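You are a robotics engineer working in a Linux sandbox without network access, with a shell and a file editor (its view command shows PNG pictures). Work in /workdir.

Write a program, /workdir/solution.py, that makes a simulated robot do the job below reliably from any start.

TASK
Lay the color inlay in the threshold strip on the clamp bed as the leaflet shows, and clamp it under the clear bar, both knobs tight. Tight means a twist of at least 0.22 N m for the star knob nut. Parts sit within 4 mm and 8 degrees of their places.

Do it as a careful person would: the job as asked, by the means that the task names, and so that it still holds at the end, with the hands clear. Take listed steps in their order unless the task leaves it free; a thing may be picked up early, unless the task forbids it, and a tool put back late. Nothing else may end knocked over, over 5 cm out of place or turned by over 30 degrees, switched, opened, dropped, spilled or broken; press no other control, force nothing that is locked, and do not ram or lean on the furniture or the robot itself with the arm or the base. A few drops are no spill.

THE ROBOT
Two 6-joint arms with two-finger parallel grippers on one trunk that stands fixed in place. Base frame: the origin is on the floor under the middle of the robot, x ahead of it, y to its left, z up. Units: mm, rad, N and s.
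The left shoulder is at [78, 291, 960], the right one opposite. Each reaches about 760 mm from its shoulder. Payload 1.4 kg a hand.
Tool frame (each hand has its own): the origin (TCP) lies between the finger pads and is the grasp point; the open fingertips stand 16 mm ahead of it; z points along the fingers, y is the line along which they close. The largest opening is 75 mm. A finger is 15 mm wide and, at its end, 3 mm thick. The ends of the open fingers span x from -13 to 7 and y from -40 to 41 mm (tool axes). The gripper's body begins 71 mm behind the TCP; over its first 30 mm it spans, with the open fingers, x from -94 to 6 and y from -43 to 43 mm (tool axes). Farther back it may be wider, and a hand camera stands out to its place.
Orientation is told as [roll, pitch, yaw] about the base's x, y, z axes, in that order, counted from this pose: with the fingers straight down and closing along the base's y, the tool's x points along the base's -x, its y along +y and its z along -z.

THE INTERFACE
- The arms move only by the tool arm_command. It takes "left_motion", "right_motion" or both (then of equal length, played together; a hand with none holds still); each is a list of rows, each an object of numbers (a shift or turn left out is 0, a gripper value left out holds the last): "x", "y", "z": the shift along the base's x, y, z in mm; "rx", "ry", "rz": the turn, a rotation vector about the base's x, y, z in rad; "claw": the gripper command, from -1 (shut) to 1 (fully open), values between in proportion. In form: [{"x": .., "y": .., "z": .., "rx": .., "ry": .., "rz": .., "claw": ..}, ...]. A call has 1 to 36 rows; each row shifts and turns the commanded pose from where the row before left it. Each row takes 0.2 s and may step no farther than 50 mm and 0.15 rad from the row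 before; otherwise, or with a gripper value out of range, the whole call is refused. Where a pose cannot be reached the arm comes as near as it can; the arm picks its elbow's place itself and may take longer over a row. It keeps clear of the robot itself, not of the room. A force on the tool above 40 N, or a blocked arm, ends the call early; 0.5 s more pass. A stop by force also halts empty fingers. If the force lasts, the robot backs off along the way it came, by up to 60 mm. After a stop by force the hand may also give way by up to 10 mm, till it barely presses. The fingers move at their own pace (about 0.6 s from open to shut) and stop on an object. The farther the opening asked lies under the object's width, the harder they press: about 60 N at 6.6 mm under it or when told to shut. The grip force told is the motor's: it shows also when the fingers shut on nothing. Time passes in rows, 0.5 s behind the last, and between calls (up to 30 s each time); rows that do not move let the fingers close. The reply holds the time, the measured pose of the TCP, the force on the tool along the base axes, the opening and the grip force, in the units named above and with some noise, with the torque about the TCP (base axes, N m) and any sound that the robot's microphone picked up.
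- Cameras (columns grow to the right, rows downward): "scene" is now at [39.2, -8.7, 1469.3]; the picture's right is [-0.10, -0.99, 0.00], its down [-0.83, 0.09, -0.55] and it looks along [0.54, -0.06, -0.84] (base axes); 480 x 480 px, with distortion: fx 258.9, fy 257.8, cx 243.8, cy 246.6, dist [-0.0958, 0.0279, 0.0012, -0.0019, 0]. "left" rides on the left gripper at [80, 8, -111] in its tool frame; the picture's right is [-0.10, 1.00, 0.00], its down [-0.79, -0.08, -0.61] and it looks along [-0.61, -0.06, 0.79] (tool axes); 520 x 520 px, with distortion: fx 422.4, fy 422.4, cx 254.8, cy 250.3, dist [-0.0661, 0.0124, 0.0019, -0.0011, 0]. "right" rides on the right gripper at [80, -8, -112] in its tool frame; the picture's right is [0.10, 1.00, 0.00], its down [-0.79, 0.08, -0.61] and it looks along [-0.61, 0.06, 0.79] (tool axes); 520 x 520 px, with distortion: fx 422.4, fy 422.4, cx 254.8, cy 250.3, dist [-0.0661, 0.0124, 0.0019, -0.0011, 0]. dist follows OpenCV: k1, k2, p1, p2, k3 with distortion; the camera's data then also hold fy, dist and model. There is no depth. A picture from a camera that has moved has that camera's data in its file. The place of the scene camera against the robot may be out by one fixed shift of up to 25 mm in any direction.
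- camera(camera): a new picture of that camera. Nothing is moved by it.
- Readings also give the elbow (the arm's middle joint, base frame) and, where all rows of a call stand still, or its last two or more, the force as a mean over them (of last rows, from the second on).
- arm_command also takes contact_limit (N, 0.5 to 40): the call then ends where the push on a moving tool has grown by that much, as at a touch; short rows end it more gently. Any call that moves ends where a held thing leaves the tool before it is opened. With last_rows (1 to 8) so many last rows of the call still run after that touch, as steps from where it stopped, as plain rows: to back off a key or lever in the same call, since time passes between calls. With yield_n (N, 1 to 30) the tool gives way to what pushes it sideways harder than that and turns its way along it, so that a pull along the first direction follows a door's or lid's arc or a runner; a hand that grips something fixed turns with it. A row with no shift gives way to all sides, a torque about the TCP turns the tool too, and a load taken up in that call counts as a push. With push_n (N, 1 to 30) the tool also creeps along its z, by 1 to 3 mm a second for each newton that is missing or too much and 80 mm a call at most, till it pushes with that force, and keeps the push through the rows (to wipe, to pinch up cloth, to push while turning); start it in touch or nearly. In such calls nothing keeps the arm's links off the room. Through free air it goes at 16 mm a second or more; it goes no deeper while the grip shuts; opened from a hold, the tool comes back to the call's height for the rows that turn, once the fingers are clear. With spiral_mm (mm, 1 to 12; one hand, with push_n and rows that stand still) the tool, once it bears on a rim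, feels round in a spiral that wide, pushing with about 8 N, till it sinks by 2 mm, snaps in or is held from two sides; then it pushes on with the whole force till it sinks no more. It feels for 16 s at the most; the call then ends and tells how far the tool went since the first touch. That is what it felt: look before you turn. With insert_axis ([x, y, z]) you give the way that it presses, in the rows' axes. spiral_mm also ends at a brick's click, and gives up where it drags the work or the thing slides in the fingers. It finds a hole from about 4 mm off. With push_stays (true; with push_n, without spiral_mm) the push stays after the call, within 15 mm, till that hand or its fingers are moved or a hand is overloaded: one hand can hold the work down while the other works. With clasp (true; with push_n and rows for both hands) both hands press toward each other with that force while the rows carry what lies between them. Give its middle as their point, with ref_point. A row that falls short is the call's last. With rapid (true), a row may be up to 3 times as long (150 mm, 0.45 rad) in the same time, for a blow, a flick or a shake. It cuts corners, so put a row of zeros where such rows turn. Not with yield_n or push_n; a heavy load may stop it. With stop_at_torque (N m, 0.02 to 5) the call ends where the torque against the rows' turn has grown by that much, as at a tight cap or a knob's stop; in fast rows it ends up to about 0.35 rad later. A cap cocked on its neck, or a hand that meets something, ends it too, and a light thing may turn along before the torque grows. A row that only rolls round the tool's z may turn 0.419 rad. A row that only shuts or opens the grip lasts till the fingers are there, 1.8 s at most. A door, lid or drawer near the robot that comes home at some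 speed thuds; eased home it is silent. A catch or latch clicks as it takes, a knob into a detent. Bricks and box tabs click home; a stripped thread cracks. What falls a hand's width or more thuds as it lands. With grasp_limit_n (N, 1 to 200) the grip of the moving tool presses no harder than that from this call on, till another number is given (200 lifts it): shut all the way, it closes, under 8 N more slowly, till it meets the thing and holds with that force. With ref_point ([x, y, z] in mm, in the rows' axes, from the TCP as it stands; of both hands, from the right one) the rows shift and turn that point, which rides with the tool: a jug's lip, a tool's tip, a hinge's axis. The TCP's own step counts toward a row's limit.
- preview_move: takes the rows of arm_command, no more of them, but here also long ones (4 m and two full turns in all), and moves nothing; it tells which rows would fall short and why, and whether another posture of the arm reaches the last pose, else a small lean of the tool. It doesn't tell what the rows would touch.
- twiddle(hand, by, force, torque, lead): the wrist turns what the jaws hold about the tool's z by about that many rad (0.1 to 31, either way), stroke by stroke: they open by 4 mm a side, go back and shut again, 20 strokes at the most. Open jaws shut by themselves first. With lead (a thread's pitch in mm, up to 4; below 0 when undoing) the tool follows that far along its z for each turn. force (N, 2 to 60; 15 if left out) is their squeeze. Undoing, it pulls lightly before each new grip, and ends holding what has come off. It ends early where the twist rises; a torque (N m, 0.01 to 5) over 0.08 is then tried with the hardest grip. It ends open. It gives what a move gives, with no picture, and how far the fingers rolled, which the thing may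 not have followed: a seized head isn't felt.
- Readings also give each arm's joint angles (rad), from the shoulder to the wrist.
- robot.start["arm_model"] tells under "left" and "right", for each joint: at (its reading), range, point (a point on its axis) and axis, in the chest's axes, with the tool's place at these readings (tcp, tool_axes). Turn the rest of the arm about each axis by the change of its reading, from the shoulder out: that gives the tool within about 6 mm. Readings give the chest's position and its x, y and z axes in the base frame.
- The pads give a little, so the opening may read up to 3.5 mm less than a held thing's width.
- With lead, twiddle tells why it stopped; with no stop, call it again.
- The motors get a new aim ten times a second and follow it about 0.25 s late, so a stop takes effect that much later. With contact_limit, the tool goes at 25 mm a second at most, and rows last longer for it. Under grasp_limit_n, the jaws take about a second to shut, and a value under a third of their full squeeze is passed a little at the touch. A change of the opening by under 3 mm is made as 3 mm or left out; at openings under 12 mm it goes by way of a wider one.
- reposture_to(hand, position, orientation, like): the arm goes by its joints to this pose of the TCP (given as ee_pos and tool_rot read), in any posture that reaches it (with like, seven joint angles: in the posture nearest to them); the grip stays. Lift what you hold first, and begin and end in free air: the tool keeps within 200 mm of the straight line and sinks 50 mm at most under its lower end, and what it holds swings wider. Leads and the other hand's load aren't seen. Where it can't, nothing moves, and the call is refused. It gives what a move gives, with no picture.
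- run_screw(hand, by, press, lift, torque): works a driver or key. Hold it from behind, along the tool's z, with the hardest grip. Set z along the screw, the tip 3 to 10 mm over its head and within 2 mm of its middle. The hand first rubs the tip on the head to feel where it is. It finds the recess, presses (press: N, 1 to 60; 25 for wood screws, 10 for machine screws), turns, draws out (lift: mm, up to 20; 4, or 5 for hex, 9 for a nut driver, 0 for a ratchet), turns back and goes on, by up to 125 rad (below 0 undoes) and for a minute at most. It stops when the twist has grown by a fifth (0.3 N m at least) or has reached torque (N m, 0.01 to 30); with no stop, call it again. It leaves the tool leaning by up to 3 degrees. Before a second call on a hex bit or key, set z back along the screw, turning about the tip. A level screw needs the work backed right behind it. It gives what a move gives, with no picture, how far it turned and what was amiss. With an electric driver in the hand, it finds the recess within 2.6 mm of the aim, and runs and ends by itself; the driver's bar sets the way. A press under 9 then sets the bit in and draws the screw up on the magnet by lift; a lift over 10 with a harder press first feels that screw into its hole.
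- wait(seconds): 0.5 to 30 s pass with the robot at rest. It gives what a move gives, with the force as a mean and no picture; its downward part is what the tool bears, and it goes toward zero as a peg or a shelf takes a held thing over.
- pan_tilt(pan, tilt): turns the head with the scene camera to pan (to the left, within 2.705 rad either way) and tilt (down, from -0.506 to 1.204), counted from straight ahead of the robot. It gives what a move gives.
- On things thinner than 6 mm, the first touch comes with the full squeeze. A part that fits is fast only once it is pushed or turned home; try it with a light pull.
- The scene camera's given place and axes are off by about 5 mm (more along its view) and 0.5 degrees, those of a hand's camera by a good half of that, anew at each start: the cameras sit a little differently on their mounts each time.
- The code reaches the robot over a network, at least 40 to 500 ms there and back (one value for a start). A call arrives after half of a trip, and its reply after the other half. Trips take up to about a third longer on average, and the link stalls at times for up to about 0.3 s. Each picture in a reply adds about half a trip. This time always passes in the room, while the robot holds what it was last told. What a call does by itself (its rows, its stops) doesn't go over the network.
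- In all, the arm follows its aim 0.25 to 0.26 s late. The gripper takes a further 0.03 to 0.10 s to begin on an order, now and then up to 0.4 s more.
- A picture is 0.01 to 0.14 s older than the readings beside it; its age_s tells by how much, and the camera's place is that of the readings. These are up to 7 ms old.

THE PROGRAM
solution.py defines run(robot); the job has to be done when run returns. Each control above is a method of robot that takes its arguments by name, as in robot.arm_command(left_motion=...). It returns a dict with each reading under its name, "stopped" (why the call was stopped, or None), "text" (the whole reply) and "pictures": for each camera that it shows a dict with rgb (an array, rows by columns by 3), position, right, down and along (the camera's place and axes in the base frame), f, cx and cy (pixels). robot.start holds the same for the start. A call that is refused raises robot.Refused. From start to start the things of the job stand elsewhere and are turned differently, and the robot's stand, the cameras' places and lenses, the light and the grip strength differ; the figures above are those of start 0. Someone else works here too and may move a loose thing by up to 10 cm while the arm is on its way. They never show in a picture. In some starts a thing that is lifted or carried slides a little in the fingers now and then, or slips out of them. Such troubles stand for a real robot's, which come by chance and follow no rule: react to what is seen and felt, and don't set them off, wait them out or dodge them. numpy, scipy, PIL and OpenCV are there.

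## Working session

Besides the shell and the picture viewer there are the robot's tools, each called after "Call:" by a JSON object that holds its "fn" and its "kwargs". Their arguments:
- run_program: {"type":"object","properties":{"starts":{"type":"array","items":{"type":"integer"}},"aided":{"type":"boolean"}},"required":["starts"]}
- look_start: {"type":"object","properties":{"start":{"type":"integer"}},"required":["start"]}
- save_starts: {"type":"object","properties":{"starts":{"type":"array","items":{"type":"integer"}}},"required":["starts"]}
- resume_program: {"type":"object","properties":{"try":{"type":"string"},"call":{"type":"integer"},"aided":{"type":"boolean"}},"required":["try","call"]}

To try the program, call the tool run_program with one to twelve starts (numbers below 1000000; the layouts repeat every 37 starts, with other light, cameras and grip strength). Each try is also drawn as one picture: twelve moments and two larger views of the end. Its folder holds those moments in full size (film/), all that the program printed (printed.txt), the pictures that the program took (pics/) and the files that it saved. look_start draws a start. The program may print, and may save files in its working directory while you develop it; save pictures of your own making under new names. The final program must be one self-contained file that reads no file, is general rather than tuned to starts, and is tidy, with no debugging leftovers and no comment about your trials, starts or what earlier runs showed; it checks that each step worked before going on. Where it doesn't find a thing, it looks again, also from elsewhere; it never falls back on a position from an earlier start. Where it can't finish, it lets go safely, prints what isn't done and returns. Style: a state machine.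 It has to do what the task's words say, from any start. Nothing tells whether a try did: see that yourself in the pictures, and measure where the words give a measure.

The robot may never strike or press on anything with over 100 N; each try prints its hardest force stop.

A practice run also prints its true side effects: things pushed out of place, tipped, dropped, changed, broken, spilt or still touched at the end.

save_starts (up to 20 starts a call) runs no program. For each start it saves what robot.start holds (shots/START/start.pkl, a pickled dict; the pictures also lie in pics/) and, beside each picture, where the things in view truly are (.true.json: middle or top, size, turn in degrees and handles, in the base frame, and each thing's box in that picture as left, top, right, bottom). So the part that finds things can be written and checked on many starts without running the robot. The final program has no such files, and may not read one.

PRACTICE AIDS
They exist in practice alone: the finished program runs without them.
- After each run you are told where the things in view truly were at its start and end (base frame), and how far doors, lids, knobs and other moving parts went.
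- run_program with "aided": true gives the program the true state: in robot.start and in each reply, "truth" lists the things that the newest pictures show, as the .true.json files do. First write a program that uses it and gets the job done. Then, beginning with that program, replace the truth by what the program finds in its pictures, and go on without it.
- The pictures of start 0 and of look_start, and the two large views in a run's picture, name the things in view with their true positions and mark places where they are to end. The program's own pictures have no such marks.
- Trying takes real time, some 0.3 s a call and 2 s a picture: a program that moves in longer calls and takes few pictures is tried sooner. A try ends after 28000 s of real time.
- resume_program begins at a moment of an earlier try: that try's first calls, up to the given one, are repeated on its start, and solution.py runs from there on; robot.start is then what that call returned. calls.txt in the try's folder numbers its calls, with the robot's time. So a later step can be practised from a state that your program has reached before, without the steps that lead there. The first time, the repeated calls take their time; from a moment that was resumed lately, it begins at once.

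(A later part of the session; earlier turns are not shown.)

```bash
cd /workdir && cat src/55_find.py
```

```text
# ----------------------------------------------------------------- finding loose parts

BOARD_LOW, BOARD_HIGH = np.array([-175.0, -400.0]), np.array([135.0, 400.0])
ROOM_LOW, ROOM_HIGH = np.array([-225.0, -540.0]), np.array([245.0, 540.0])
BARE_WOOD = np.array([(x, y, 0) for x in range(-170, 131, 10) for y in range(-395, 396, 10) if abs(x) > 65 or abs(y) > 190])
TURNS = degrees(0, 337.5, 22.5)
SHIFTS = np.array([(u, v) for u in range(-14, 15) for v in range(-14, 15) if (u + v) % 2 == 0 and math.hypot(u, v) < 14.5])
TIPS = np.radians([0 * UP, *(tip * axis for tip in (-42, -26, -11, 11, 26, 42) for axis in np.eye(3)[:2])])
MAP_CELL = 3.0


def off_board(points):
    """How far points lie outside the board's outline, below zero inside."""
    return np.maximum(BOARD_LOW - points[..., :2], points[..., :2] - BOARD_HIGH).max(axis=-1)


def nearest_edge(point):
    """The way out over the edge of the board that is nearest to the point."""
    k = np.argmax(np.r_[BOARD_LOW - point[:2], point[:2] - BOARD_HIGH])
    return np.eye(3)[k % 2] * (1 if k > 1 else -1)


def unrest(kind, T):
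    """By how many mm a pose fails to be one of rest on the board, on the table or leaning from one to the other."""
    cloud = apply(T, kind.rim)
    outside, z = off_board(cloud), cloud[..., 2]
    to_board = np.where(z < 0, np.maximum(outside, z), np.hypot(np.maximum(outside, 0), z)).min(axis=-1)
    to_table = z.min(axis=-1) - TABLE
    level = (T[..., None, 2, :3] * kind.rests[:, 2]).sum(-1).max(axis=-1) > 0.9995
    overhang = np.maximum(off_board(T[..., :3, 3] + T[..., :3, :3] @ kind.middle), 0)
    lying = np.minimum(np.hypot(to_board, overhang), np.hypot(to_table, np.minimum(to_board, 0)))
    return np.where(level, lying, np.hypot(to_board, to_table))


def lyings(kind, point, rests, yaws, tips):
    """Poses in which the kind might rest with its middle over the point.

    It tips about the board's edge, or a piece about one of its own two edges that face out most.
    """
    outside, near = off_board(point), kind.radius + 12
    ways = [(0, 0.0, 0)] * int(outside < near) + [(0, TABLE, 0)] * int(outside > -near)
    ways += [(tip, TABLE, hinge) for tip in tips for hinge in range(3 if kind in PIECES else 1) if abs(outside) < near]
    rest, yaw, way = grid(rests, yaws, range(len(ways)))
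    tip, level, hinge = np.array(ways)[way].T
    R, out = rot_z(yaw) @ kind.rests[rest], nearest_edge(point)
    faces = kind.solids[0].planes[:, :3] @ np.swapaxes(R, 1, 2)
    own = faces[np.arange(len(R)), np.argsort(faces @ out, axis=1)[np.arange(len(R)), -hinge.astype(int)]]
    R = rot_exp(tip[:, None] * unit(np.cross(UP, np.where(hinge[:, None] > 0, own, out)))) @ R
    p = point - R @ kind.middle
    p[:, 2] = level - (R[:, 2] @ kind.corners.T).min(axis=1)
    keep = (hinge == 0) | (abs(own @ out - 0.8) < 0.185)
    return pose(p, R)[keep], rest[keep]


class Patch:
    """Part of a picture at about a pixel a mm, with a map of the edges that face each way."""

    HALF = 50

    def __init__(self, view, kind, pixel, covers=()):
        self.view, self.kind, self.pixel, self.covers = view, kind, pixel, covers
        self.ray = unit(view.T[:3, :3] @ view.rays([pixel])[0])
        self.scale = view.focal[0] / np.linalg.norm(view.on_level([pixel], 6)[0] - view.T[:3, 3])
        steps = np.arange(-self.HALF, self.HALF + 1.0)
        at = pixel + self.scale * np.stack(np.meshgrid(steps, steps), axis=-1)
        colours = view.sample(at, cv2.GaussianBlur(view.image, (0, 0), 0.6 * self.scale))
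        self.free = view.is_free(at)
        self.like = kind.likeness(colours, view.wood).astype(np.float32)
        down, right = np.gradient(hues(colours) * (2, 2, 1), axis=(0, 1))
        self.maps = []
        for c, s in zip(np.cos(TURNS), np.sin(TURNS)):
            across, along = (np.linalg.norm(a * right + b * down, axis=-1) for a, b in ((c, s), (-s, c)))
            inside = np.roll(self.like, (round(2.6 * s), round(2.6 * c)), axis=(0, 1))
            edge = across - 0.7 * along
            edge = np.clip(1.35 * edge / np.maximum(cv2.dilate(edge, np.ones((3, 3))), 0.13), 0, 1)
            self.maps.append(np.where(self.free, edge * inside, 0.45))
        self.maps = np.array(self.maps, np.float32)

    def aimed(self, T, rest, shifts):
        """The poses slid level so that their crowns show at the shifts from the patch's centre."""
        crown = apply(T, self.kind.crowns[rest][:, None])[:, 0]
        return shifted(T, self.view.on_level(self.pixel + self.scale * shifts, crown[:, 2]) - crown)

    def scores(self, T, shifts):
        """For each pose and shift: the worth of the outline that is found, and its share of the whole."""
        points, tangents, a, b, lengths = (np.vstack([getattr(solid, name) for solid in self.kind.edged])
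                                           for name in ("points", "tangents", "face_a", "face_b", "lengths"))
        sight, up = -self.ray @ T[:, :3, :3], T[:, 2, :3]
        seen_a, seen_b = sight @ a.T > 0.1, sight @ b.T > 0.1
        at, ahead, out = ((self.view.project(apply(T, p)) - self.pixel) / self.scale
                          for p in (points, points + tangents, points + a + b))
        along = ahead - at
        weight = (seen_a | seen_b) * np.linalg.norm(along, axis=-1) * lengths[:, 0] / 4
        weight *= np.where(np.minimum(up @ a.T, up @ b.T) < -0.7, 0.4, 1)
        weight *= np.where(seen_a & seen_b, np.clip(abs(up @ (a - b).T), 0.3, 1) ** 2, 1)
        if self.covers:
            weight *= unhidden(apply(T, points).reshape(-1, 3), self.view.T[:3, 3], self.covers, 0.0, 3.0).reshape(weight.shape)
        if self.kind is KNOB:
            hub_end = (self.view.project(T[:, None, :3, 3]) - self.pixel) / self.scale
            weight *= (np.linalg.norm(at - hub_end, axis=-1) > HUB_RADIUS + 5) | (sight[:, 2:] > 0)
        across = along[..., ::-1] * (1, -1)
        across *= np.sign((across * (out - at)).sum(-1, keepdims=True))
        turn = np.rint(np.arctan2(across[..., 1], across[..., 0]) / TURNS[1]).astype(int) % len(TURNS)
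        size, room = 2 * self.HALF + 1, self.HALF - abs(shifts).max()
        u, v = np.moveaxis(np.clip(np.rint(at), -room, room).astype(int) + self.HALF, -1, 0)
        cells, steps = (turn * size + v) * size + u, shifts @ (1, size)
        found = np.array([w @ self.maps.ravel()[c[:, None] + steps] for w, c in zip(weight.astype(np.float32), cells)])
        whole = weight.sum(axis=1, keepdims=True)
        return found - 0.45 * whole, found / (whole + 1e-6)


def thing_outline(kind, T=None, covers=()):
    """The outline for fit_edges of a loose part, less what the covers hide of it near pose T."""

    def outline(view, eye, reach):
        def alike(inside, outside):
            return kind.likeness(inside, view.wood)

        def tinted(inside, outside):
            return logistic(60 * (view.tint(inside) - view.tint(outside) - 0.03))

        for solid in kind.edged:
            points, tangents, out = edge_points(solid, eye, kind not in (BAR, KNOB) and reach < 5, 0.25 * (kind in PIECES))
            keep = unhidden(points, eye, [(s, np.eye(4)) for s in kind.solids if s is not solid], 0.0, 1.0)
            keep &= unhidden(points, eye, [(s, inverse(T) @ place) for s, place in covers], 1.5, 3.5)
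            yield points[keep], tangents[keep], out[keep], alike if kind.colour else tinted

    return outline


def best_fit(views, kind, starts, doubt, covers, reach):
    """Fits a thing from each starting pose, searching near and far, and keeps the fit that finds most of its outline."""
    fits = [fit_edges(views, T, thing_outline(kind, T, covers), doubt, reaches)
            for T in starts for reaches in ((3, 2, 2), narrowing(reach))]
    return max(fits, key=lambda fit: fit.count * fit.share)


def unhidden(points, eye, covers, margin, lift):
    """Which points eye can see past the covers, once they are lifted a little toward it."""
    keep = np.ones(len(points), bool)
    lifted = points + lift * unit(eye - points)
    for solid, T in covers:
        back = inverse(T)
        keep &= ~solid.hides(apply(back, eye), apply(back, lifted), margin)
    return keep


def resting_doubt(kind, T, reach=3.0):
    """How far off a resting pose may be: little in height and tilt unless it leans."""
    tips = np.full(2, 0.003)
    if (kind.rests[:, 2] @ T[2, :3]).max() < 0.9995:
        tips = 0.5 / kind.radius + 0.025 * abs(np.cross(UP, nearest_edge(T[:3, 3]))[:2])
    return spread(reach, reach, 0.3 + 10 * tips.max(), *tips, reach / kind.radius)


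def match(view, kind, pixel):
    """The best resting pose of a small part near a pixel: its worth, the share of its outline found, the pose."""
    patch, point = Patch(view, kind, pixel), view.on_level([pixel], 6)[0]
    best = (-math.inf, 0.0, None)
    for rests, yaws in (([0], np.arange(0, kind.period, 0.1)), (range(1, len(kind.rests)), degrees(0, 352.5, 7.5))):
        T, rest = lyings(kind, point, rests, yaws, degrees(14, 46, 4))
        T = patch.aimed(T, rest, np.zeros((len(T), 2)))
        misses = unrest(kind, T)
        likely = misses < max(4.5, misses.min() + 1)
        T, rest = T[likely], rest[likely]
        worth = patch.scores(T, SHIFTS)[0]
        T = patch.aimed(T, rest, SHIFTS[worth.argmax(axis=1)])
        worth = worth.max(axis=1) - np.maximum(unrest(kind, T) - 0.5, 0)
        for _ in range(4):
            k = worth.argmax()
            worth[(T[:, :3, :3] * T[k, :3, :3]).sum(axis=(1, 2)) > 2.9] -= 1.0
            worth[k] = -math.inf
            fitted = fit_edges([view], T[k], thing_outline(kind), resting_doubt(kind, T[k]), (3, 2, 2)).T
            value, share = (float(a[0, 0]) for a in patch.scores(fitted[None], np.zeros((1, 2), int)))
            value -= max(unrest(kind, fitted) - 0.5, 0) + 1.5 * (rest[k] > 0)
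            if kind is KNOB and abs(fitted[2, 2]) > 0.7:
                end = view.project(apply(fitted, lathe([(6, KNOB_HEIGHT * (fitted[2, 2] > 0))])))
                value -= 6 * abs(kind.likeness(view.sample(end[None]), view.wood).mean() - (fitted[2, 2] > 0))
            best = max(best, (value, share, fitted), key=lambda found: found[0])
        if best[1] > 0.8 and off_board(point) < -10:
            break
    return best


class Relief:
    """The heights of the bed, of what is laid on it and of the board round it, on a grid of millimetres."""

    LOW, SIZE = np.array([-130, -250]), (260, 500)

    def __init__(self, bodies):
        self.heights = np.zeros(self.SIZE, np.float32)
        for corners in sorted((apply(T, solid.corners) + solid.fillet * UP for solid, T in bodies), key=lambda c: c[:, 2].max()):
            outline = cv2.convexHull(np.int32(16 * (corners[:, :2] - self.LOW)[:, ::-1]))
            cv2.fillConvexPoly(self.heights, outline, float(corners[:, 2].max()), shift=4)
        self.heights = cv2.erode(self.heights, np.ones((5, 5)))

    def afloat(self, points):
        """By how many mm a body with these points fails to touch, or sinks in."""
        cells = np.clip(np.rint(points[..., :2] - self.LOW).astype(int), 0, np.subtract(self.SIZE, 1))
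        return np.maximum(abs((points[..., 2] - self.heights[cells[..., 0], cells[..., 1]]).min(axis=-1)) - 0.5, 0)

    def settled(self, points, T, sight):
        """The nearest pose along the sight at which the points touch."""
        ways = np.arange(-20, 21.0)
        poses = shifted(T, np.outer(ways, sight))
        return poses[np.argmin(self.afloat(apply(poses, points)) + 0.3 * abs(ways))]


def match_perched(view, kind, pixel, relief, covers):
    """Like match, for a small part that lies on the bed or on what is laid there, or leans from one to another."""
    patch, best = Patch(view, kind, pixel, covers), (-math.inf, 0.0, None)
    doubt = spread(3, 3, 1, 0.12, 0.12, 0.15) + np.pad(9 * np.outer(patch.ray, patch.ray), (0, 3))
    for rests in ([0], range(1, len(kind.rests))):
        rest, yaw, tip, level = grid(rests, degrees(0, 352.5, 7.5), range(len(TIPS)), (5, BED_TOP + GROOVE_FLOOR))
        R = rot_exp(TIPS[tip]) @ rot_z(yaw) @ kind.rests[rest]
        T = patch.aimed(pose(np.outer(level - lowest(R, kind.corners), UP), R), rest, np.zeros((len(R), 2)))
        worth = patch.scores(T, SHIFTS)[0]
        T = patch.aimed(T, rest, SHIFTS[worth.argmax(axis=1)])
        for k, depth in itertools.product(np.argsort(4 * np.linalg.norm(TIPS[tip], axis=1) - worth.max(axis=1))[:6], (-10, 0, 10)):
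            fitted = relief.settled(kind.rim, shifted(T[k], depth * patch.ray), patch.ray)
            for reaches in ((4, 3, 2), (3, 2, 2)):
                fitted = fit_edges([view], fitted, thing_outline(kind, fitted, covers), doubt, reaches).T
            value, share = (float(a[0, 0]) for a in patch.scores(fitted[None], np.zeros((1, 2), int)))
            tipped = math.acos(min(kind.rests[rest[k], 2] @ fitted[2, :3], 1))
            high = np.clip(apply(fitted, kind.rim)[:, 2].min() - BED_TOP - GROOVE_FLOOR, 0, 3)
            value -= 1.5 * (rest[k] > 0) + 5 * tipped + 0.8 * high + relief.afloat(apply(fitted, kind.rim))
            log("    perch", rest[k], value, share, apply(fitted, kind.middle), np.degrees(heading(fitted)), np.degrees(tilt(fitted)))  #dbg
            best = max(best, (value, share, fitted), key=lambda found: found[0])
        if best[1] > 0.85:
            break
    return best


def seeds(view):
    """Even patches of the parts' colours, of about a part's size: pairs of colour and middle pixel."""
    smooth = hues(cv2.GaussianBlur(view.image, (0, 0), 1.0)) - view.wood
    names = list(HUES)
    label = np.argmin([(((smooth - HUES[name]) * HUE_WEIGHTS) ** 2).sum(-1) for name in names], axis=0)
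    even = np.linalg.norm(np.gradient(smooth[..., 2]), axis=0) < 0.06
    masks = [(piece.colour, (label == names.index(piece.colour)) & even) for piece in PIECES]
    dark = (label == names.index("black")).astype(np.uint8) & view.free
    hollows = np.zeros_like(dark)
    for contour in cv2.findContours(cv2.morphologyEx(dark, cv2.MORPH_OPEN, np.ones((2, 2), np.uint8)),
                                    cv2.RETR_EXTERNAL, cv2.CHAIN_APPROX_SIMPLE)[0]:
        if len(contour) > 8 and np.ptp(contour, axis=0).max() < 150:
            cv2.fillConvexPoly(hollows, cv2.convexHull(contour), 1)
    found = []
    for colour, mask in masks + [("black", hollows > dark)]:
        mask = cv2.morphologyEx(mask.astype(np.uint8) & view.free, cv2.MORPH_OPEN, np.ones((4, 4), np.uint8))
        _, _, stats, middles = cv2.connectedComponentsWithStats(mask, connectivity=4)
        for (_, _, width, height, area), pixel in zip(stats[1:], middles[1:]):
            point = view.on_level([pixel], 6)[0]
            size = np.linalg.norm(point - view.T[:3, 3]) / view.focal[0]
            inside = np.all(point[:2] > ROOM_LOW) and np.all(point[:2] < ROOM_HIGH)
            if inside and size < 1.25 and area * size ** 2 > 70 and max(width, height) * size < 70:
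                found.append((-area, colour, pixel))
    return [(colour, pixel) for _, colour, pixel in sorted(found, key=lambda seed: seed[0])]


def slab_map(views, kind):
    """A map of the bench from above: above zero where the long part's colour shows, below where it does not."""
    xs, ys = (np.arange(low, high, MAP_CELL) for low, high in zip(ROOM_LOW, ROOM_HIGH))
    cells = np.stack(np.meshgrid(xs, ys, 6.0, indexing="ij"), axis=-1)[:, :, 0]
    votes, weights = 0, 1e-3
    for view in views:
        pixels = view.project(cells)
        colours = view.sample(pixels, cv2.blur(view.image, (3, 3)))
        if kind is BAR:
            shows = abs(view.tint(colours) - 0.135) < 0.09
        else:
            hue = hues(colours) - view.wood
            shows = (np.linalg.norm((hue - HUES["white"])[..., :2], axis=-1) < 0.15) & (hue[..., 2] > 0.06)
            shows &= cells[..., 0] < BOARD_HIGH[0] + 60
        weight = view.is_free(pixels) * (400 / np.linalg.norm(cells - view.T[:3, 3], axis=-1)) ** 4
        votes, weights = votes + weight * (2.0 * shows - 1), weights + weight
    return (votes / weights).astype(np.float32)


def match_slab(views, kind, covers):
    """The resting pose of a long part that shows whole in the pictures taken together, or None."""
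    chart, best = slab_map(views, kind), (0.0, None, None)
    sizes = [np.rint(np.add(kind.size[1::-1], rim) / MAP_CELL / 2).astype(int) * 2 + 1 for rim in (-8, 2, 20)]
    for yaw in degrees(0, 177.5, 2.5):
        kernels = [np.zeros((129, 129), np.float32) for _ in sizes]
        for kernel, size in zip(kernels, sizes):
            corners = cv2.boxPoints(((64, 64), tuple(map(float, size - 1)), -math.degrees(yaw)))
            cv2.fillConvexPoly(kernel, np.int32(16 * corners), 1.0, shift=4)
        ring = kernels[2] - kernels[1]
        score = cv2.filter2D(chart, -1, kernels[0] / kernels[0].sum() - ring / ring.sum(), borderType=cv2.BORDER_CONSTANT)
        if score.max() > best[0]:
            best = (score.max(), yaw, ROOM_LOW + MAP_CELL * np.array(np.unravel_index(score.argmax(), score.shape)))
    log("slab", kind.name, best[0], best[1], best[2])  #dbg
    if best[0] < 0.9:
        return None
    return refit_slab(views, kind, pose([*best[2], 0], rot_z(best[1])), covers, 12, 0.4)


def refit_slab(views, kind, T, covers, reach, least_share):
    """Fits a long part near T in each way that it may rest there; None if it does not show there."""
    best, covers = (least_share, None), [*covers, (BOARD, pose(-2 * UP))]
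    for way in range(3):
        fitted = T
        for reaches, most_unrest in ((narrowing(reach), 13), ((3, 2, 2), 7)):
            poses = lyings(kind, apply(fitted, kind.middle), [0], [heading(fitted)], degrees(3, 45, 0.5))[0]
            poses = poses[np.where(poses[:, 2, 2] < 0.9995, 2, poses[:, 2, 3] < -1) == way]
            if len(poses) == 0 or unrest(kind, poses).min() > most_unrest:
                break
            fitted = poses[unrest(kind, poses).argmin()]
            fit = fit_edges(views, fitted, thing_outline(kind, fitted, covers), resting_doubt(kind, fitted, 6), reaches)
            fitted = fit.T
        else:
            log("  way", way, fit.share, fit.count, float(unrest(kind, fitted)), fitted[:3, 3], np.degrees(tilt(fitted)))  #dbg
            if fit.count > 22 and clearance(fitted, kind.rim, [(BED, np.eye(4))]) > -4:
                best = max(best, (fit.share - 0.03 * unrest(kind, fitted), fitted), key=lambda found: found[0])
    if best[0] < 0.8 and clearance(T, kind.surface, [(BED_SIDES, np.eye(4))]) < 30:
        doubt = in_axes(T[:3, :3], spread(10, 6, 0.7, 0.1, 0.004, 0.03))
        fits = [best_fit(views, kind, [start], doubt, covers, reach) for start in (T, *propped(kind, T, views[-1]))]
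        fit = max(fits, key=lambda fit: fit.count * fit.share * (clearance(fit.T, kind.rim, covers) > -3))
        log("  propped", fit.share, fit.count, fit.T[:3, 3], np.degrees(tilt(fit.T)))  #dbg
        if fit.count > 30:
            best = max(best, (fit.share - 0.1, fit.T), key=lambda found: found[0])
    return best[1]


def propped(kind, T, view):
    """Poses of a long part that show much like T, with an end or a side up on the bed or on the inlay."""
    pixels = view.project(apply(T, kind.middle + np.outer((1, -1), (kind.size[0] / 2, 0, 0))))
    ways = [(levels, 0) for levels in itertools.product((0, BED_TOP, 2 * BED_TOP), repeat=2) if any(levels)]
    for levels, roll in ways + [((BED_TOP / 2.3,) * 2, roll) for roll in (0.65, -0.65)]:
        a, b = view.on_level(pixels, np.add(levels, kind.middle[2]))
        x, y, z = unit(a - b)
        yield pose((a + b) / 2, rot_z(math.atan2(y, x)) @ rot_y(-math.asin(z)) @ rot_x(roll)) @ pose(-kind.middle)
```

```bash
cd /workdir && cat src/60_bench.py
```

```text
# ----------------------------------------------------------------- the bench

PARKED = np.array([-0.85, 0.08, 1.65, 1.35, math.pi / 2, -0.5])
FIRST_LOOKS = [((0, -20, 10), 430, 0, 0.3), ((0, -100, 10), 260, -1.2, 0.2), ((0, -100, 10), 250, 1.6, 0.5),
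               ((-130, -40, 0), 380, 0, 0), ((130, -70, 0), 380, 0, 0.3), ((-110, -330, 0), 380, 0, 0),
               ((60, -330, 0), 380, 0, 0.1)]
SIGHT_LINE = unit([0.0, -0.28, 1.0])
TABLE_TOP = Solid(box(3000, 3000, -100, TABLE), 1e3)
LEAFLET = Solid([(x, y, z) for x, z in ((229, -60), (290, 280), (500, 280), (500, -60)) for y in (-330, 330)], 1e3)
TUB = Solid(np.add(box(240, 200, TABLE, 70), (175, 558, 0)), 1e3)
BED_SIDES = Solid(box(96, 344, -50, 50), 1e3)
STUD_ROOM = [Solid(np.add(box(12, 12, 0, STUD_TOP), (0, y, 0)), 1e3) for y in (STUD_PLACE, -STUD_PLACE)]
FIXED = [(solid, np.eye(4)) for solid in (TABLE_TOP, LEAFLET, TUB, BOARD, BED, *STUD_ROOM)]


def finger_points(opening):
    points = []
    for z in (FINGER_LENGTH, 12, 6, 0, -7, -15, -25, -36, -47, -54, -70):
        far = np.interp(z, (-54, -47, -36, 12.4, FINGER_LENGTH), (-93, -70, -52, -7.5, -6.5))
        thick = np.interp(z, (-54, -12, 13, FINGER_LENGTH), (25, 7.6, 3.3, 2.6))
        points += [(x, y, z) for x in np.linspace(far, FINGER_EDGE, int((FINGER_EDGE - far) / 9) + 2) for y in (0, thick)]
    return np.vstack(both_fingers(points, opening))


def hand_points(arm, opening):
    """Points on the hand's surface, in the tool frame."""
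    body = np.stack(grid(np.linspace(-94, 6, 10), np.linspace(-43, 43, 9), [-71]), axis=1)
    back = np.stack(grid([-95, -44, 7], [-43, 0, 43], [-95]), axis=1)
    wrist = np.stack(grid([-74, -44, -14], [-30, 0, 30], [-120, -145, -170, -200]), axis=1)
    camera = apply(arm.mount, np.stack(grid([-15, -5, 5, 15], [-15, -5, 5, 15], [2, -12, -25]), axis=1))
    bracket = between((0, 0, -119), (60, 0, -119), np.linspace(0, 1, 7))
    return np.vstack([finger_points(opening), body, back, wrist, camera, bracket])


def clearance(poses, points, obstacles):
    """For each pose of a cloud of points, its least distance from the obstacles."""
    placed = [(apply(T, solid.corners), solid.planes @ inverse(T), solid.fillet) for solid, T in obstacles]

    def least_gaps(some):
        cloud, least = apply(some, points), np.full(len(some), 60.0)
        low, high = cloud.min(axis=(0, 1)) - 60, cloud.max(axis=(0, 1)) + 60
        for corners, planes, fillet in placed:
            if np.all(corners.max(axis=0) > low) and np.all(corners.min(axis=0) < high):
                gaps = (planes[:, :3] @ cloud.reshape(-1, 3).T + planes[:, 3:]).max(axis=0) - fillet
                least = np.minimum(least, gaps.reshape(len(some), -1).min(axis=1))
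        return least

    return in_batches(least_gaps, poses, 2 + 30000 // len(points))


def drooping(in_hand, points):
    """Points of a held thing, its longer end sunk as far as it may come to hang in a grip off its middle."""
    grip = inverse(in_hand)[0, 3]
    return points - np.outer(0.003 * np.maximum(grip * (grip - points[:, 0]), 0), UP)


def redness(colour):
    return np.log((colour[..., 0] + 4) / (colour[..., 1] + 4))


def warmth(colour):
    return np.log((colour[..., 0] + 4) / (colour[..., 2] + 4))


class Bench:
    """The board with its bed and loose things, as far as they are known, and the arms over it."""

    def __init__(self, robot):
        self.robot = robot
        self.arms = [Arm(robot, "left"), Arm(robot, "right")]
        self.things = [Thing(kind) for kind in (STRIP, *PIECES, *PIECES, BAR, KNOB, KNOB)]
        self.bed_redness, self.light = {}, {}

    def all_of(self, kind):
        return [thing for thing in self.things if thing.kind is kind]

    def inlaid(self):
        return [thing for thing in self.things if thing.laid and thing.kind in PIECES]

    def bodies(self, without=()):
        return [(solid, thing.T) for thing in self.things for solid in thing.kind.solids
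                if thing.T is not None and thing not in without]

    def obstacles(self, without=()):
        return FIXED + self.bodies(without)

    def fixture_outline(self, camera):
        least_red = self.bed_redness[camera]

        def bed(inside, outside):
            red = redness(inside)
            return logistic(15 * (red - least_red)) * logistic(20 * (red - redness(outside) - 0.12))

        def board(inside, outside):
            return logistic(25 * (warmth(inside) - warmth(outside) - 0.12)) * logistic(15 * (least_red - redness(inside)))

        def outline(view, eye, reach):
            parts = [(BED, bed, 1.5), (BOARD, board, 3.0)]
            if reach < 5 and np.linalg.norm(eye) < 450:
                parts += [(solid, None, 1.5) for solid in PINS + STUDS]
            covers = self.covers()
            for solid, likeness, margin in parts:
                points, tangents, out = edge_points(solid, eye)
                keep = view.is_free(view.project(points))
                others = [cover for cover in covers if cover[0] is not solid and (likeness or cover[0] is not BED)]
                keep[keep] = unhidden(points[keep], eye, others, margin, margin + 2)
                yield points[keep], tangents[keep], out[keep], likeness

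        return outline

    def search_bed(self, view, camera, T, doubt):
        """Finds the bed from afar as the red patch of the right shape."""
        red = redness(cv2.blur(view.image, (3, 3))) * (view.image[..., 0] > 60)
        found = []
        for least_red in (0.22, 0.28, 0.34, 0.40, 0.46, 0.52):
            for blob in blobs(view, red > least_red, 600)[:3]:
                start = T
                if camera == "scene":
                    start = pose(view.on_level([blob.middle], BOARD_HEIGHT)[0], T[:3, :3])
                rough, cost = blob.fit(BED.corners * 1.01, start, doubt)
                if cost < 60:
                    self.bed_redness[camera] = float(np.median(red[blob.mask > 0])) - 0.13
                    fit = fit_edges([view], rough, self.fixture_outline(camera), doubt, (6, 4, 2, 2), start)
                    found.append((fit.count, self.bed_redness[camera], fit))
        if not found or max(f[0] for f in found) < 80:
            return None
        _, self.bed_redness[camera], fit = max(found, key=lambda f: f[0])
        return fit

    def find_bed(self):
        """Places the robot against the bench with the head's camera."""
        for head in (None, (0.0, 0.95), (0.35, 0.9), (-0.35, 0.9), (0.0, 0.7)):
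            if head:
                self.robot.pan_tilt(pan=head[0], tilt=head[1])
            view = View(self.robot.camera(camera="scene")["pictures"]["scene"])
            record(view, "scene")  #dbg
            fit = self.search_bed(view, "scene", np.eye(4), spread(40, 40, 15, 0.012, 0.012, 0.15))
            if fit and fit.share > 0.65:
                log("bed", fit.T[:3, 3], np.degrees(heading(fit.T)), fit.share, fit.count, self.bed_redness)  #dbg
                place = pose([*fit.T[:2, 3], (fit.T[2, 3] + BOARD_HEIGHT) / 2], rot_z(heading(fit.T)))
                for arm in self.arms:
                    arm.model = Calibration(arm.side, inverse(place))
                return
        raise Setback("the clamp bed is not in sight")

    def survey(self):
        """Teaches each arm where it truly is, and finds the loose things."""
        for arm in self.arms:
            mount, share = find_mount(arm, self.robot.start["pictures"][arm.name])
            if share > 0.4:
                arm.mount = mount
            start = arm.q
            arm.sweep(lambda shares: between(start, PARKED, shares))
        self.find_bed()
        views = []
        for arm in self.arms:
            for (x, y, z), away, yaw, slant in FIRST_LOOKS:
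                view = self.look_at(arm, (x, y * arm.side, z), away, yaw * arm.side, slant)
                if view is not None:
                    self.notice(view)
                    views.append(view)
        for kind in (STRIP, BAR):
            self.all_of(kind)[0].T = match_slab([view for view in views if view.wood is not None], kind, self.covers())
        self.search(self.things, None, views, rounds=1)

    def look(self, arm):
        """A picture from the hand, its place pinned down by the bed and board where they show."""
        view = View(self.robot.camera(camera=arm.name)["pictures"][arm.name])
        arm.model.last_miss = np.eye(4)
        hide_fingers(view, arm)
        view.T = arm.tool @ arm.mount
        self.carry(arm)
        to_origin = np.eye(6)
        to_origin[:3, 3:] = np.cross(np.eye(3), arm.tool[:3, 3])
        doubt = 2 * to_origin @ arm.model.doubt(arm.q) @ to_origin.T
        if arm.name in self.bed_redness:
            fit = self.follow_bed(view, arm.name, doubt)
        else:
            fit = self.search_bed(view, arm.name, np.eye(4), doubt)
        view.pinned = fit is not None and fit.count >= 25 and fit.share > 0.55
        before = arm.tool  #dbg
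        if view.pinned:
            view.T = inverse(fit.T) @ view.T
            arm.model.learn(arm.q, view.T @ inverse(arm.mount), to_origin.T @ fit.information @ to_origin)
            self.carry(arm)
        self.weigh_light(view, arm.name)
        log("look", len(VIEWS), arm.name, fit and (round(fit.share, 2), fit.count), "at", arm.tool[:3, 3], "moved", show(offset(arm.tool, before)))  #dbg
        record(view, arm.name, arm)  #dbg
        return view

    def covers(self, without=()):
        return [(solid, np.eye(4)) for solid in (BED, *STUDS)] + self.bodies(without)

    def in_sight(self, view, points, without=()):
        seen = view.is_free(view.project(points))
        seen[seen] = unhidden(points[seen], view.T[:3, 3], self.covers(without), 2.0, 0.0)
        return seen

    def weigh_light(self, view, camera):
        """Takes the board's wood as the picture's measure of colour, or else that of the last picture."""
        pixels = view.project(BARE_WOOD[self.in_sight(view, BARE_WOOD)])
        if len(pixels) > 25:
            wood = view.sample(pixels[None])[0]
            self.light[camera] = (np.median(hues(wood), axis=0), np.percentile(hues(wood) @ TINT, 30),
                                  0.94 * np.percentile(wood[:, 0], 95))
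        view.wood, view.untinted, view.glare = self.light.get(camera, (None, 0.0, 255.0))

    def follow_bed(self, view, camera, doubt):
        """Finds the bed and the board near where the arm's model puts them."""
        point = view.on_level([(view.size[0] / 2, 150)], 0)[0]
        J = np.c_[np.eye(3), -np.cross(np.eye(3), point)]
        pixels = math.sqrt(np.trace(J @ doubt @ J.T)) * view.focal[0] / np.linalg.norm(point - view.T[:3, 3])
        fits = []
        for widen in (1, 2.5):
            reaches = narrowing(min(50, widen * max(10, 2 * pixels)))
            fits.append(fit_edges([view], np.eye(4), self.fixture_outline(camera), doubt * widen ** 2, reaches))
            if fits[0].share > 0.85:
                break
        return fits[-1] if fits[-1].share > fits[0].share + 0.04 else fits[0]

    @staticmethod
    def carry(arm):
        if arm.held:
            arm.held.T = arm.tool @ arm.in_hand

    def moving_points(self, arm, opening=None):
        points = hand_points(arm, arm.opening if opening is None else opening)
        if arm.held:
            surface = arm.held.kind.surface
            points = np.vstack([points, apply(arm.in_hand, surface), apply(arm.in_hand, drooping(arm.in_hand, surface))])
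        return points

    @staticmethod
    def hull(arm, margin):
        """An obstacle round the arm, from its hand to its shoulder."""
        points = [*apply(arm.tool, hand_points(arm, arm.opening)), apply(arm.model.base, shoulder(arm.side))]
        return Solid(points, 1e3, fillet=margin), np.eye(4)

    def travel(self, arm, T, opening=None, step=42.0):
        """Goes to T through free air, by the joints, lifting the shoulder as far as things require."""
        start, end = arm.aim, arm.joints(T)
        points, obstacles = self.moving_points(arm), self.obstacles([arm.held]) + [self.hull(self.other(arm), 10)]

        def joints(shares, lift):
            q = between(start, end + arm.lag.sag * bool(arm.held), logistic(9 * (shares - 0.5)) * 1.0225 - 0.01125 if lift else shares)
            q[:, 1] -= lift * np.sin(math.pi * shares) ** 0.7
            return q

        shares, ways = np.linspace(0, 1, 25), []
        for lift in (0, 0.06, 0.12, 0.2, 0.3, 0.45):
            room = clearance(arm.model.tool(joints(shares, lift)), points, obstacles)
            wanted = np.minimum(22, np.minimum(room[0] + 90 * shares, room[-1] + 90 * (1 - shares)) - 4)
            ways.append((min(0, (room - wanted).min()), -lift))
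            if ways[-1][0] == 0:
                break
        lift = -max(ways)[1]
        arm.sweep(lambda shares: joints(np.clip(shares, 0, 1), lift), step, opening)
        self.carry(arm)

    def park(self, arm):
        if abs(arm.q - PARKED).max() > 0.1:
            self.travel(arm, arm.model.tool(PARKED))

    def use(self, arm):
        """Clears the bench of the other arm."""
        self.park(self.other(arm))

    def other(self, arm):
        return self.arms[arm is self.arms[0]]

    def vantage(self, arm, point, away, yaw=None, slant=0.0, busy=None):
        """A pose from which the hand's camera has the point in sight, clear of a busy hand; or None."""
        yaws, leans, ranges = grid(degrees(-180, 170, 10), degrees(-45, 30, 7.5), away * np.array([1, 1.2, 1.45]))
        R = attitude(yaws, leans)
        sight = R @ arm.mount[:3, :3] @ SIGHT_LINE
        eyes = point - ranges[:, None] * sight
        poses = pose(eyes - R @ arm.mount[:3, 3], R)
        q, usable = arm.model.joints(poses)
        cost = 2 * abs(np.arccos(-sight[:, 2]) - slant) + 3 * (ranges / away - 1) + arm.crowding(q)
        cost += 0.25 * np.linalg.norm(q - arm.q, axis=1) if yaw is None else abs(wrap(yaws - yaw))
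        points, obstacles = self.moving_points(arm), self.obstacles([arm.held])
        if busy:
            hand = apply(busy.tool, hand_points(busy, busy.opening)[len(finger_points(0)):])
            usable &= ~Solid(hand, 1e3).hides(point, eyes, 15)
            cost += 1.5 * abs(sight @ np.cross(UP, busy.tool[:3, 1]))
            obstacles.append(self.hull(busy, 45))
        for some in np.array_split(np.argsort(cost + 1e3 * ~usable)[:usable.sum()], 1 + usable.sum() // 40):
            if len(some) and len(clear := some[clearance(poses[some], points, obstacles) > 25]):
                return poses[clear[0]]
        return None

    def look_at(self, arm, point, away, yaw=None, slant=0.0):
        T = self.vantage(arm, np.array(point, float), away, yaw, slant)
        if T is None:
            return None
        self.use(arm)
        self.travel(arm, T)
        return self.look(arm)

    def notice(self, view, wanted=None):
        """Brings the small loose parts up to date with a picture; the wanted one is measured anew."""
        if view.wood is None:
            return
        spots, eye = seeds(view), view.T[:3, 3]
        loose = [thing for thing in self.things if not thing.kind.long and not thing.laid
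                 and thing not in (arm.held for arm in self.arms)]

        def shows_at(thing, colour, pixel, within):
            body = [(solid, thing.T) for solid in thing.kind.solids]
            return thing.kind.colour == colour and not unhidden(view.on_level([pixel], TABLE), eye, body, within, 0.0)[0]

        def is_known(colour, pixel):
            return any(shows_at(thing, colour, pixel, 1) for thing in self.things if thing.T is not None)

        for thing in (thing for thing in loose if thing.T is not None):
            plain = unit(eye - thing.middle)[2] > 0.6 and self.shows_whole(view, thing.kind, thing.T, [thing])
            if thing is wanted or plain and not any(shows_at(thing, *spot, 15) for spot in spots):
                thing.forget()
        moved = [thing for thing in loose if thing.T is None and thing.last_place is not None]
        spots += [(thing.kind.colour, pixel) for thing in moved if view.is_free(pixel := view.project(thing.last_place + 5 * UP))]
        for on_board in (True, False):
            missing = [thing for thing in loose if thing.T is None]
            found = [self.identify(view, colour, pixel, on_board, alike) for colour, pixel in spots
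                     if (alike := [thing for thing in missing if thing.kind.colour == colour]) and not is_known(colour, pixel)
                     and self.in_sight(view, view.on_level([pixel], 6))[0] == on_board]
            for _, kind, T in sorted(filter(None, found), key=lambda match: -match[0]):
                middle, alike = apply(T, kind.middle), [thing for thing in missing if thing.T is None and thing.kind is kind]
                if alike and not is_known(kind.colour, view.project(middle)):
                    thing = min(alike, key=lambda thing: np.linalg.norm(thing.last_place - middle) if thing in moved else 150)
                    thing.T = T
                    log("  found", kind.name, _, thing.middle, np.degrees(heading(T)), np.degrees(tilt(T)))  #dbg

    def identify(self, view, colour, pixel, on_board, missing):
        """The worth, kind and pose of what shows at the pixel, or None. Only a thing that has been moved can be on the bed."""
        found = []
        by_bed = clearance(pose(view.on_level([pixel], 25)[0]), np.zeros((1, 3)), [(BED, np.eye(4))]) < 20
        for kind in (kind for kind in (*PIECES, KNOB) if kind.colour == colour):
            if on_board:
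                worth, share, T = match(view, kind, pixel)
                found.append((worth + 1.5, kind, T, worth > 5 and share > 0.62 and self.shows_whole(view, kind, T)))
            if by_bed and any(thing.kind is kind and thing.last_place is not None for thing in missing):
                relief = Relief([(BED, np.eye(4)), *self.bodies([thing for thing in self.things if not thing.laid])])
                worth, share, T = match_perched(view, kind, pixel, relief, self.covers())
                found.append((worth, kind, T, worth > 8 and share > 0.72 and self.shows_whole(view, kind, T, self.things)))
        *best, sure = max(found, key=lambda match: match[0], default=[False])
        return best if sure else None

    def shows_whole(self, view, kind, T, without=()):
        near = np.linalg.norm(T[:3, 3] - view.T[:3, 3]) < 500
        return near and self.in_sight(view, apply(T, kind.surface), without).mean() > 0.9

    def search(self, things, near=None, views=(), rounds=3):
        """Looks over the bench, outward from near and from ever other sides, till the things are found."""
        views = list(views)
        if near is not None and near[2] > BED_TOP:
            for away, yaw, slant in ((230, 0.0, 0.2), (210, 1.2, 0.5), (210, -1.2, 0.5)):
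                if any(thing.T is None and not thing.kind.long for thing in things):
                    if view := self.look_at(self.nearest_arm(near), (*near[:2], BED_TOP + 15), away, yaw, slant):
                        self.notice(view)
        xs, ys = grid(np.arange(-200, 221, 30), np.arange(-480, 481, 30))
        cells = np.c_[xs, ys, 0 * xs + 3.0]
        left_out = [(TUB, np.eye(4))] + [(BED, np.eye(4))] * (near is None)
        cells = cells[clearance(pose(cells), np.zeros((1, 3)), left_out) > 12]
        surround = np.array([(0, 0, 0), (22, 0, 0), (-22, 0, 0), (0, 22, 0), (0, -22, 0)])
        order = np.hypot(*((cells - (near if near is not None else (-20, 0, 0)))[:, :2] * (1, 0.6)).T)
        for away, slant, turn in ((400, 0.15, 0.0), (300, 0.45, 0.9), (260, 0.2, -0.9))[:rounds]:
            unseen, counted = np.ones(len(cells), bool), len(views) if turn else 0
            while True:
                for view in views[counted:]:
                    free = view.is_free(view.project(cells[:, None] + surround)).all(axis=1)
                    unseen &= ~(free & (np.linalg.norm(cells - view.T[:3, 3], axis=1) < 1.2 * away))
                if len(views) > counted:
                    for thing in things:
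                        if thing.T is None and thing.kind.long:
                            thing.T = match_slab([v for v in views[-8:] if v.wood is not None], thing.kind, self.covers())
                counted = len(views)
                if all(thing.T is not None for thing in things):
                    return
                if not unseen.any():
                    break
                first = np.argmin(order + 1e4 * ~unseen)
                group = unseen & (np.linalg.norm(cells - cells[first], axis=1) < 0.3 * away)
                unseen[first] = False
                point = cells[group].mean(axis=0)
                arm = self.nearest_arm(point)
                view = self.look_at(arm, point, away, turn * arm.side, slant)
                if view is not None:
                    self.notice(view)
                    views.append(view)

    def nearest_arm(self, point):
        return min(self.arms, key=lambda arm: np.linalg.norm(apply(arm.model.base, shoulder(arm.side)) - point))
```

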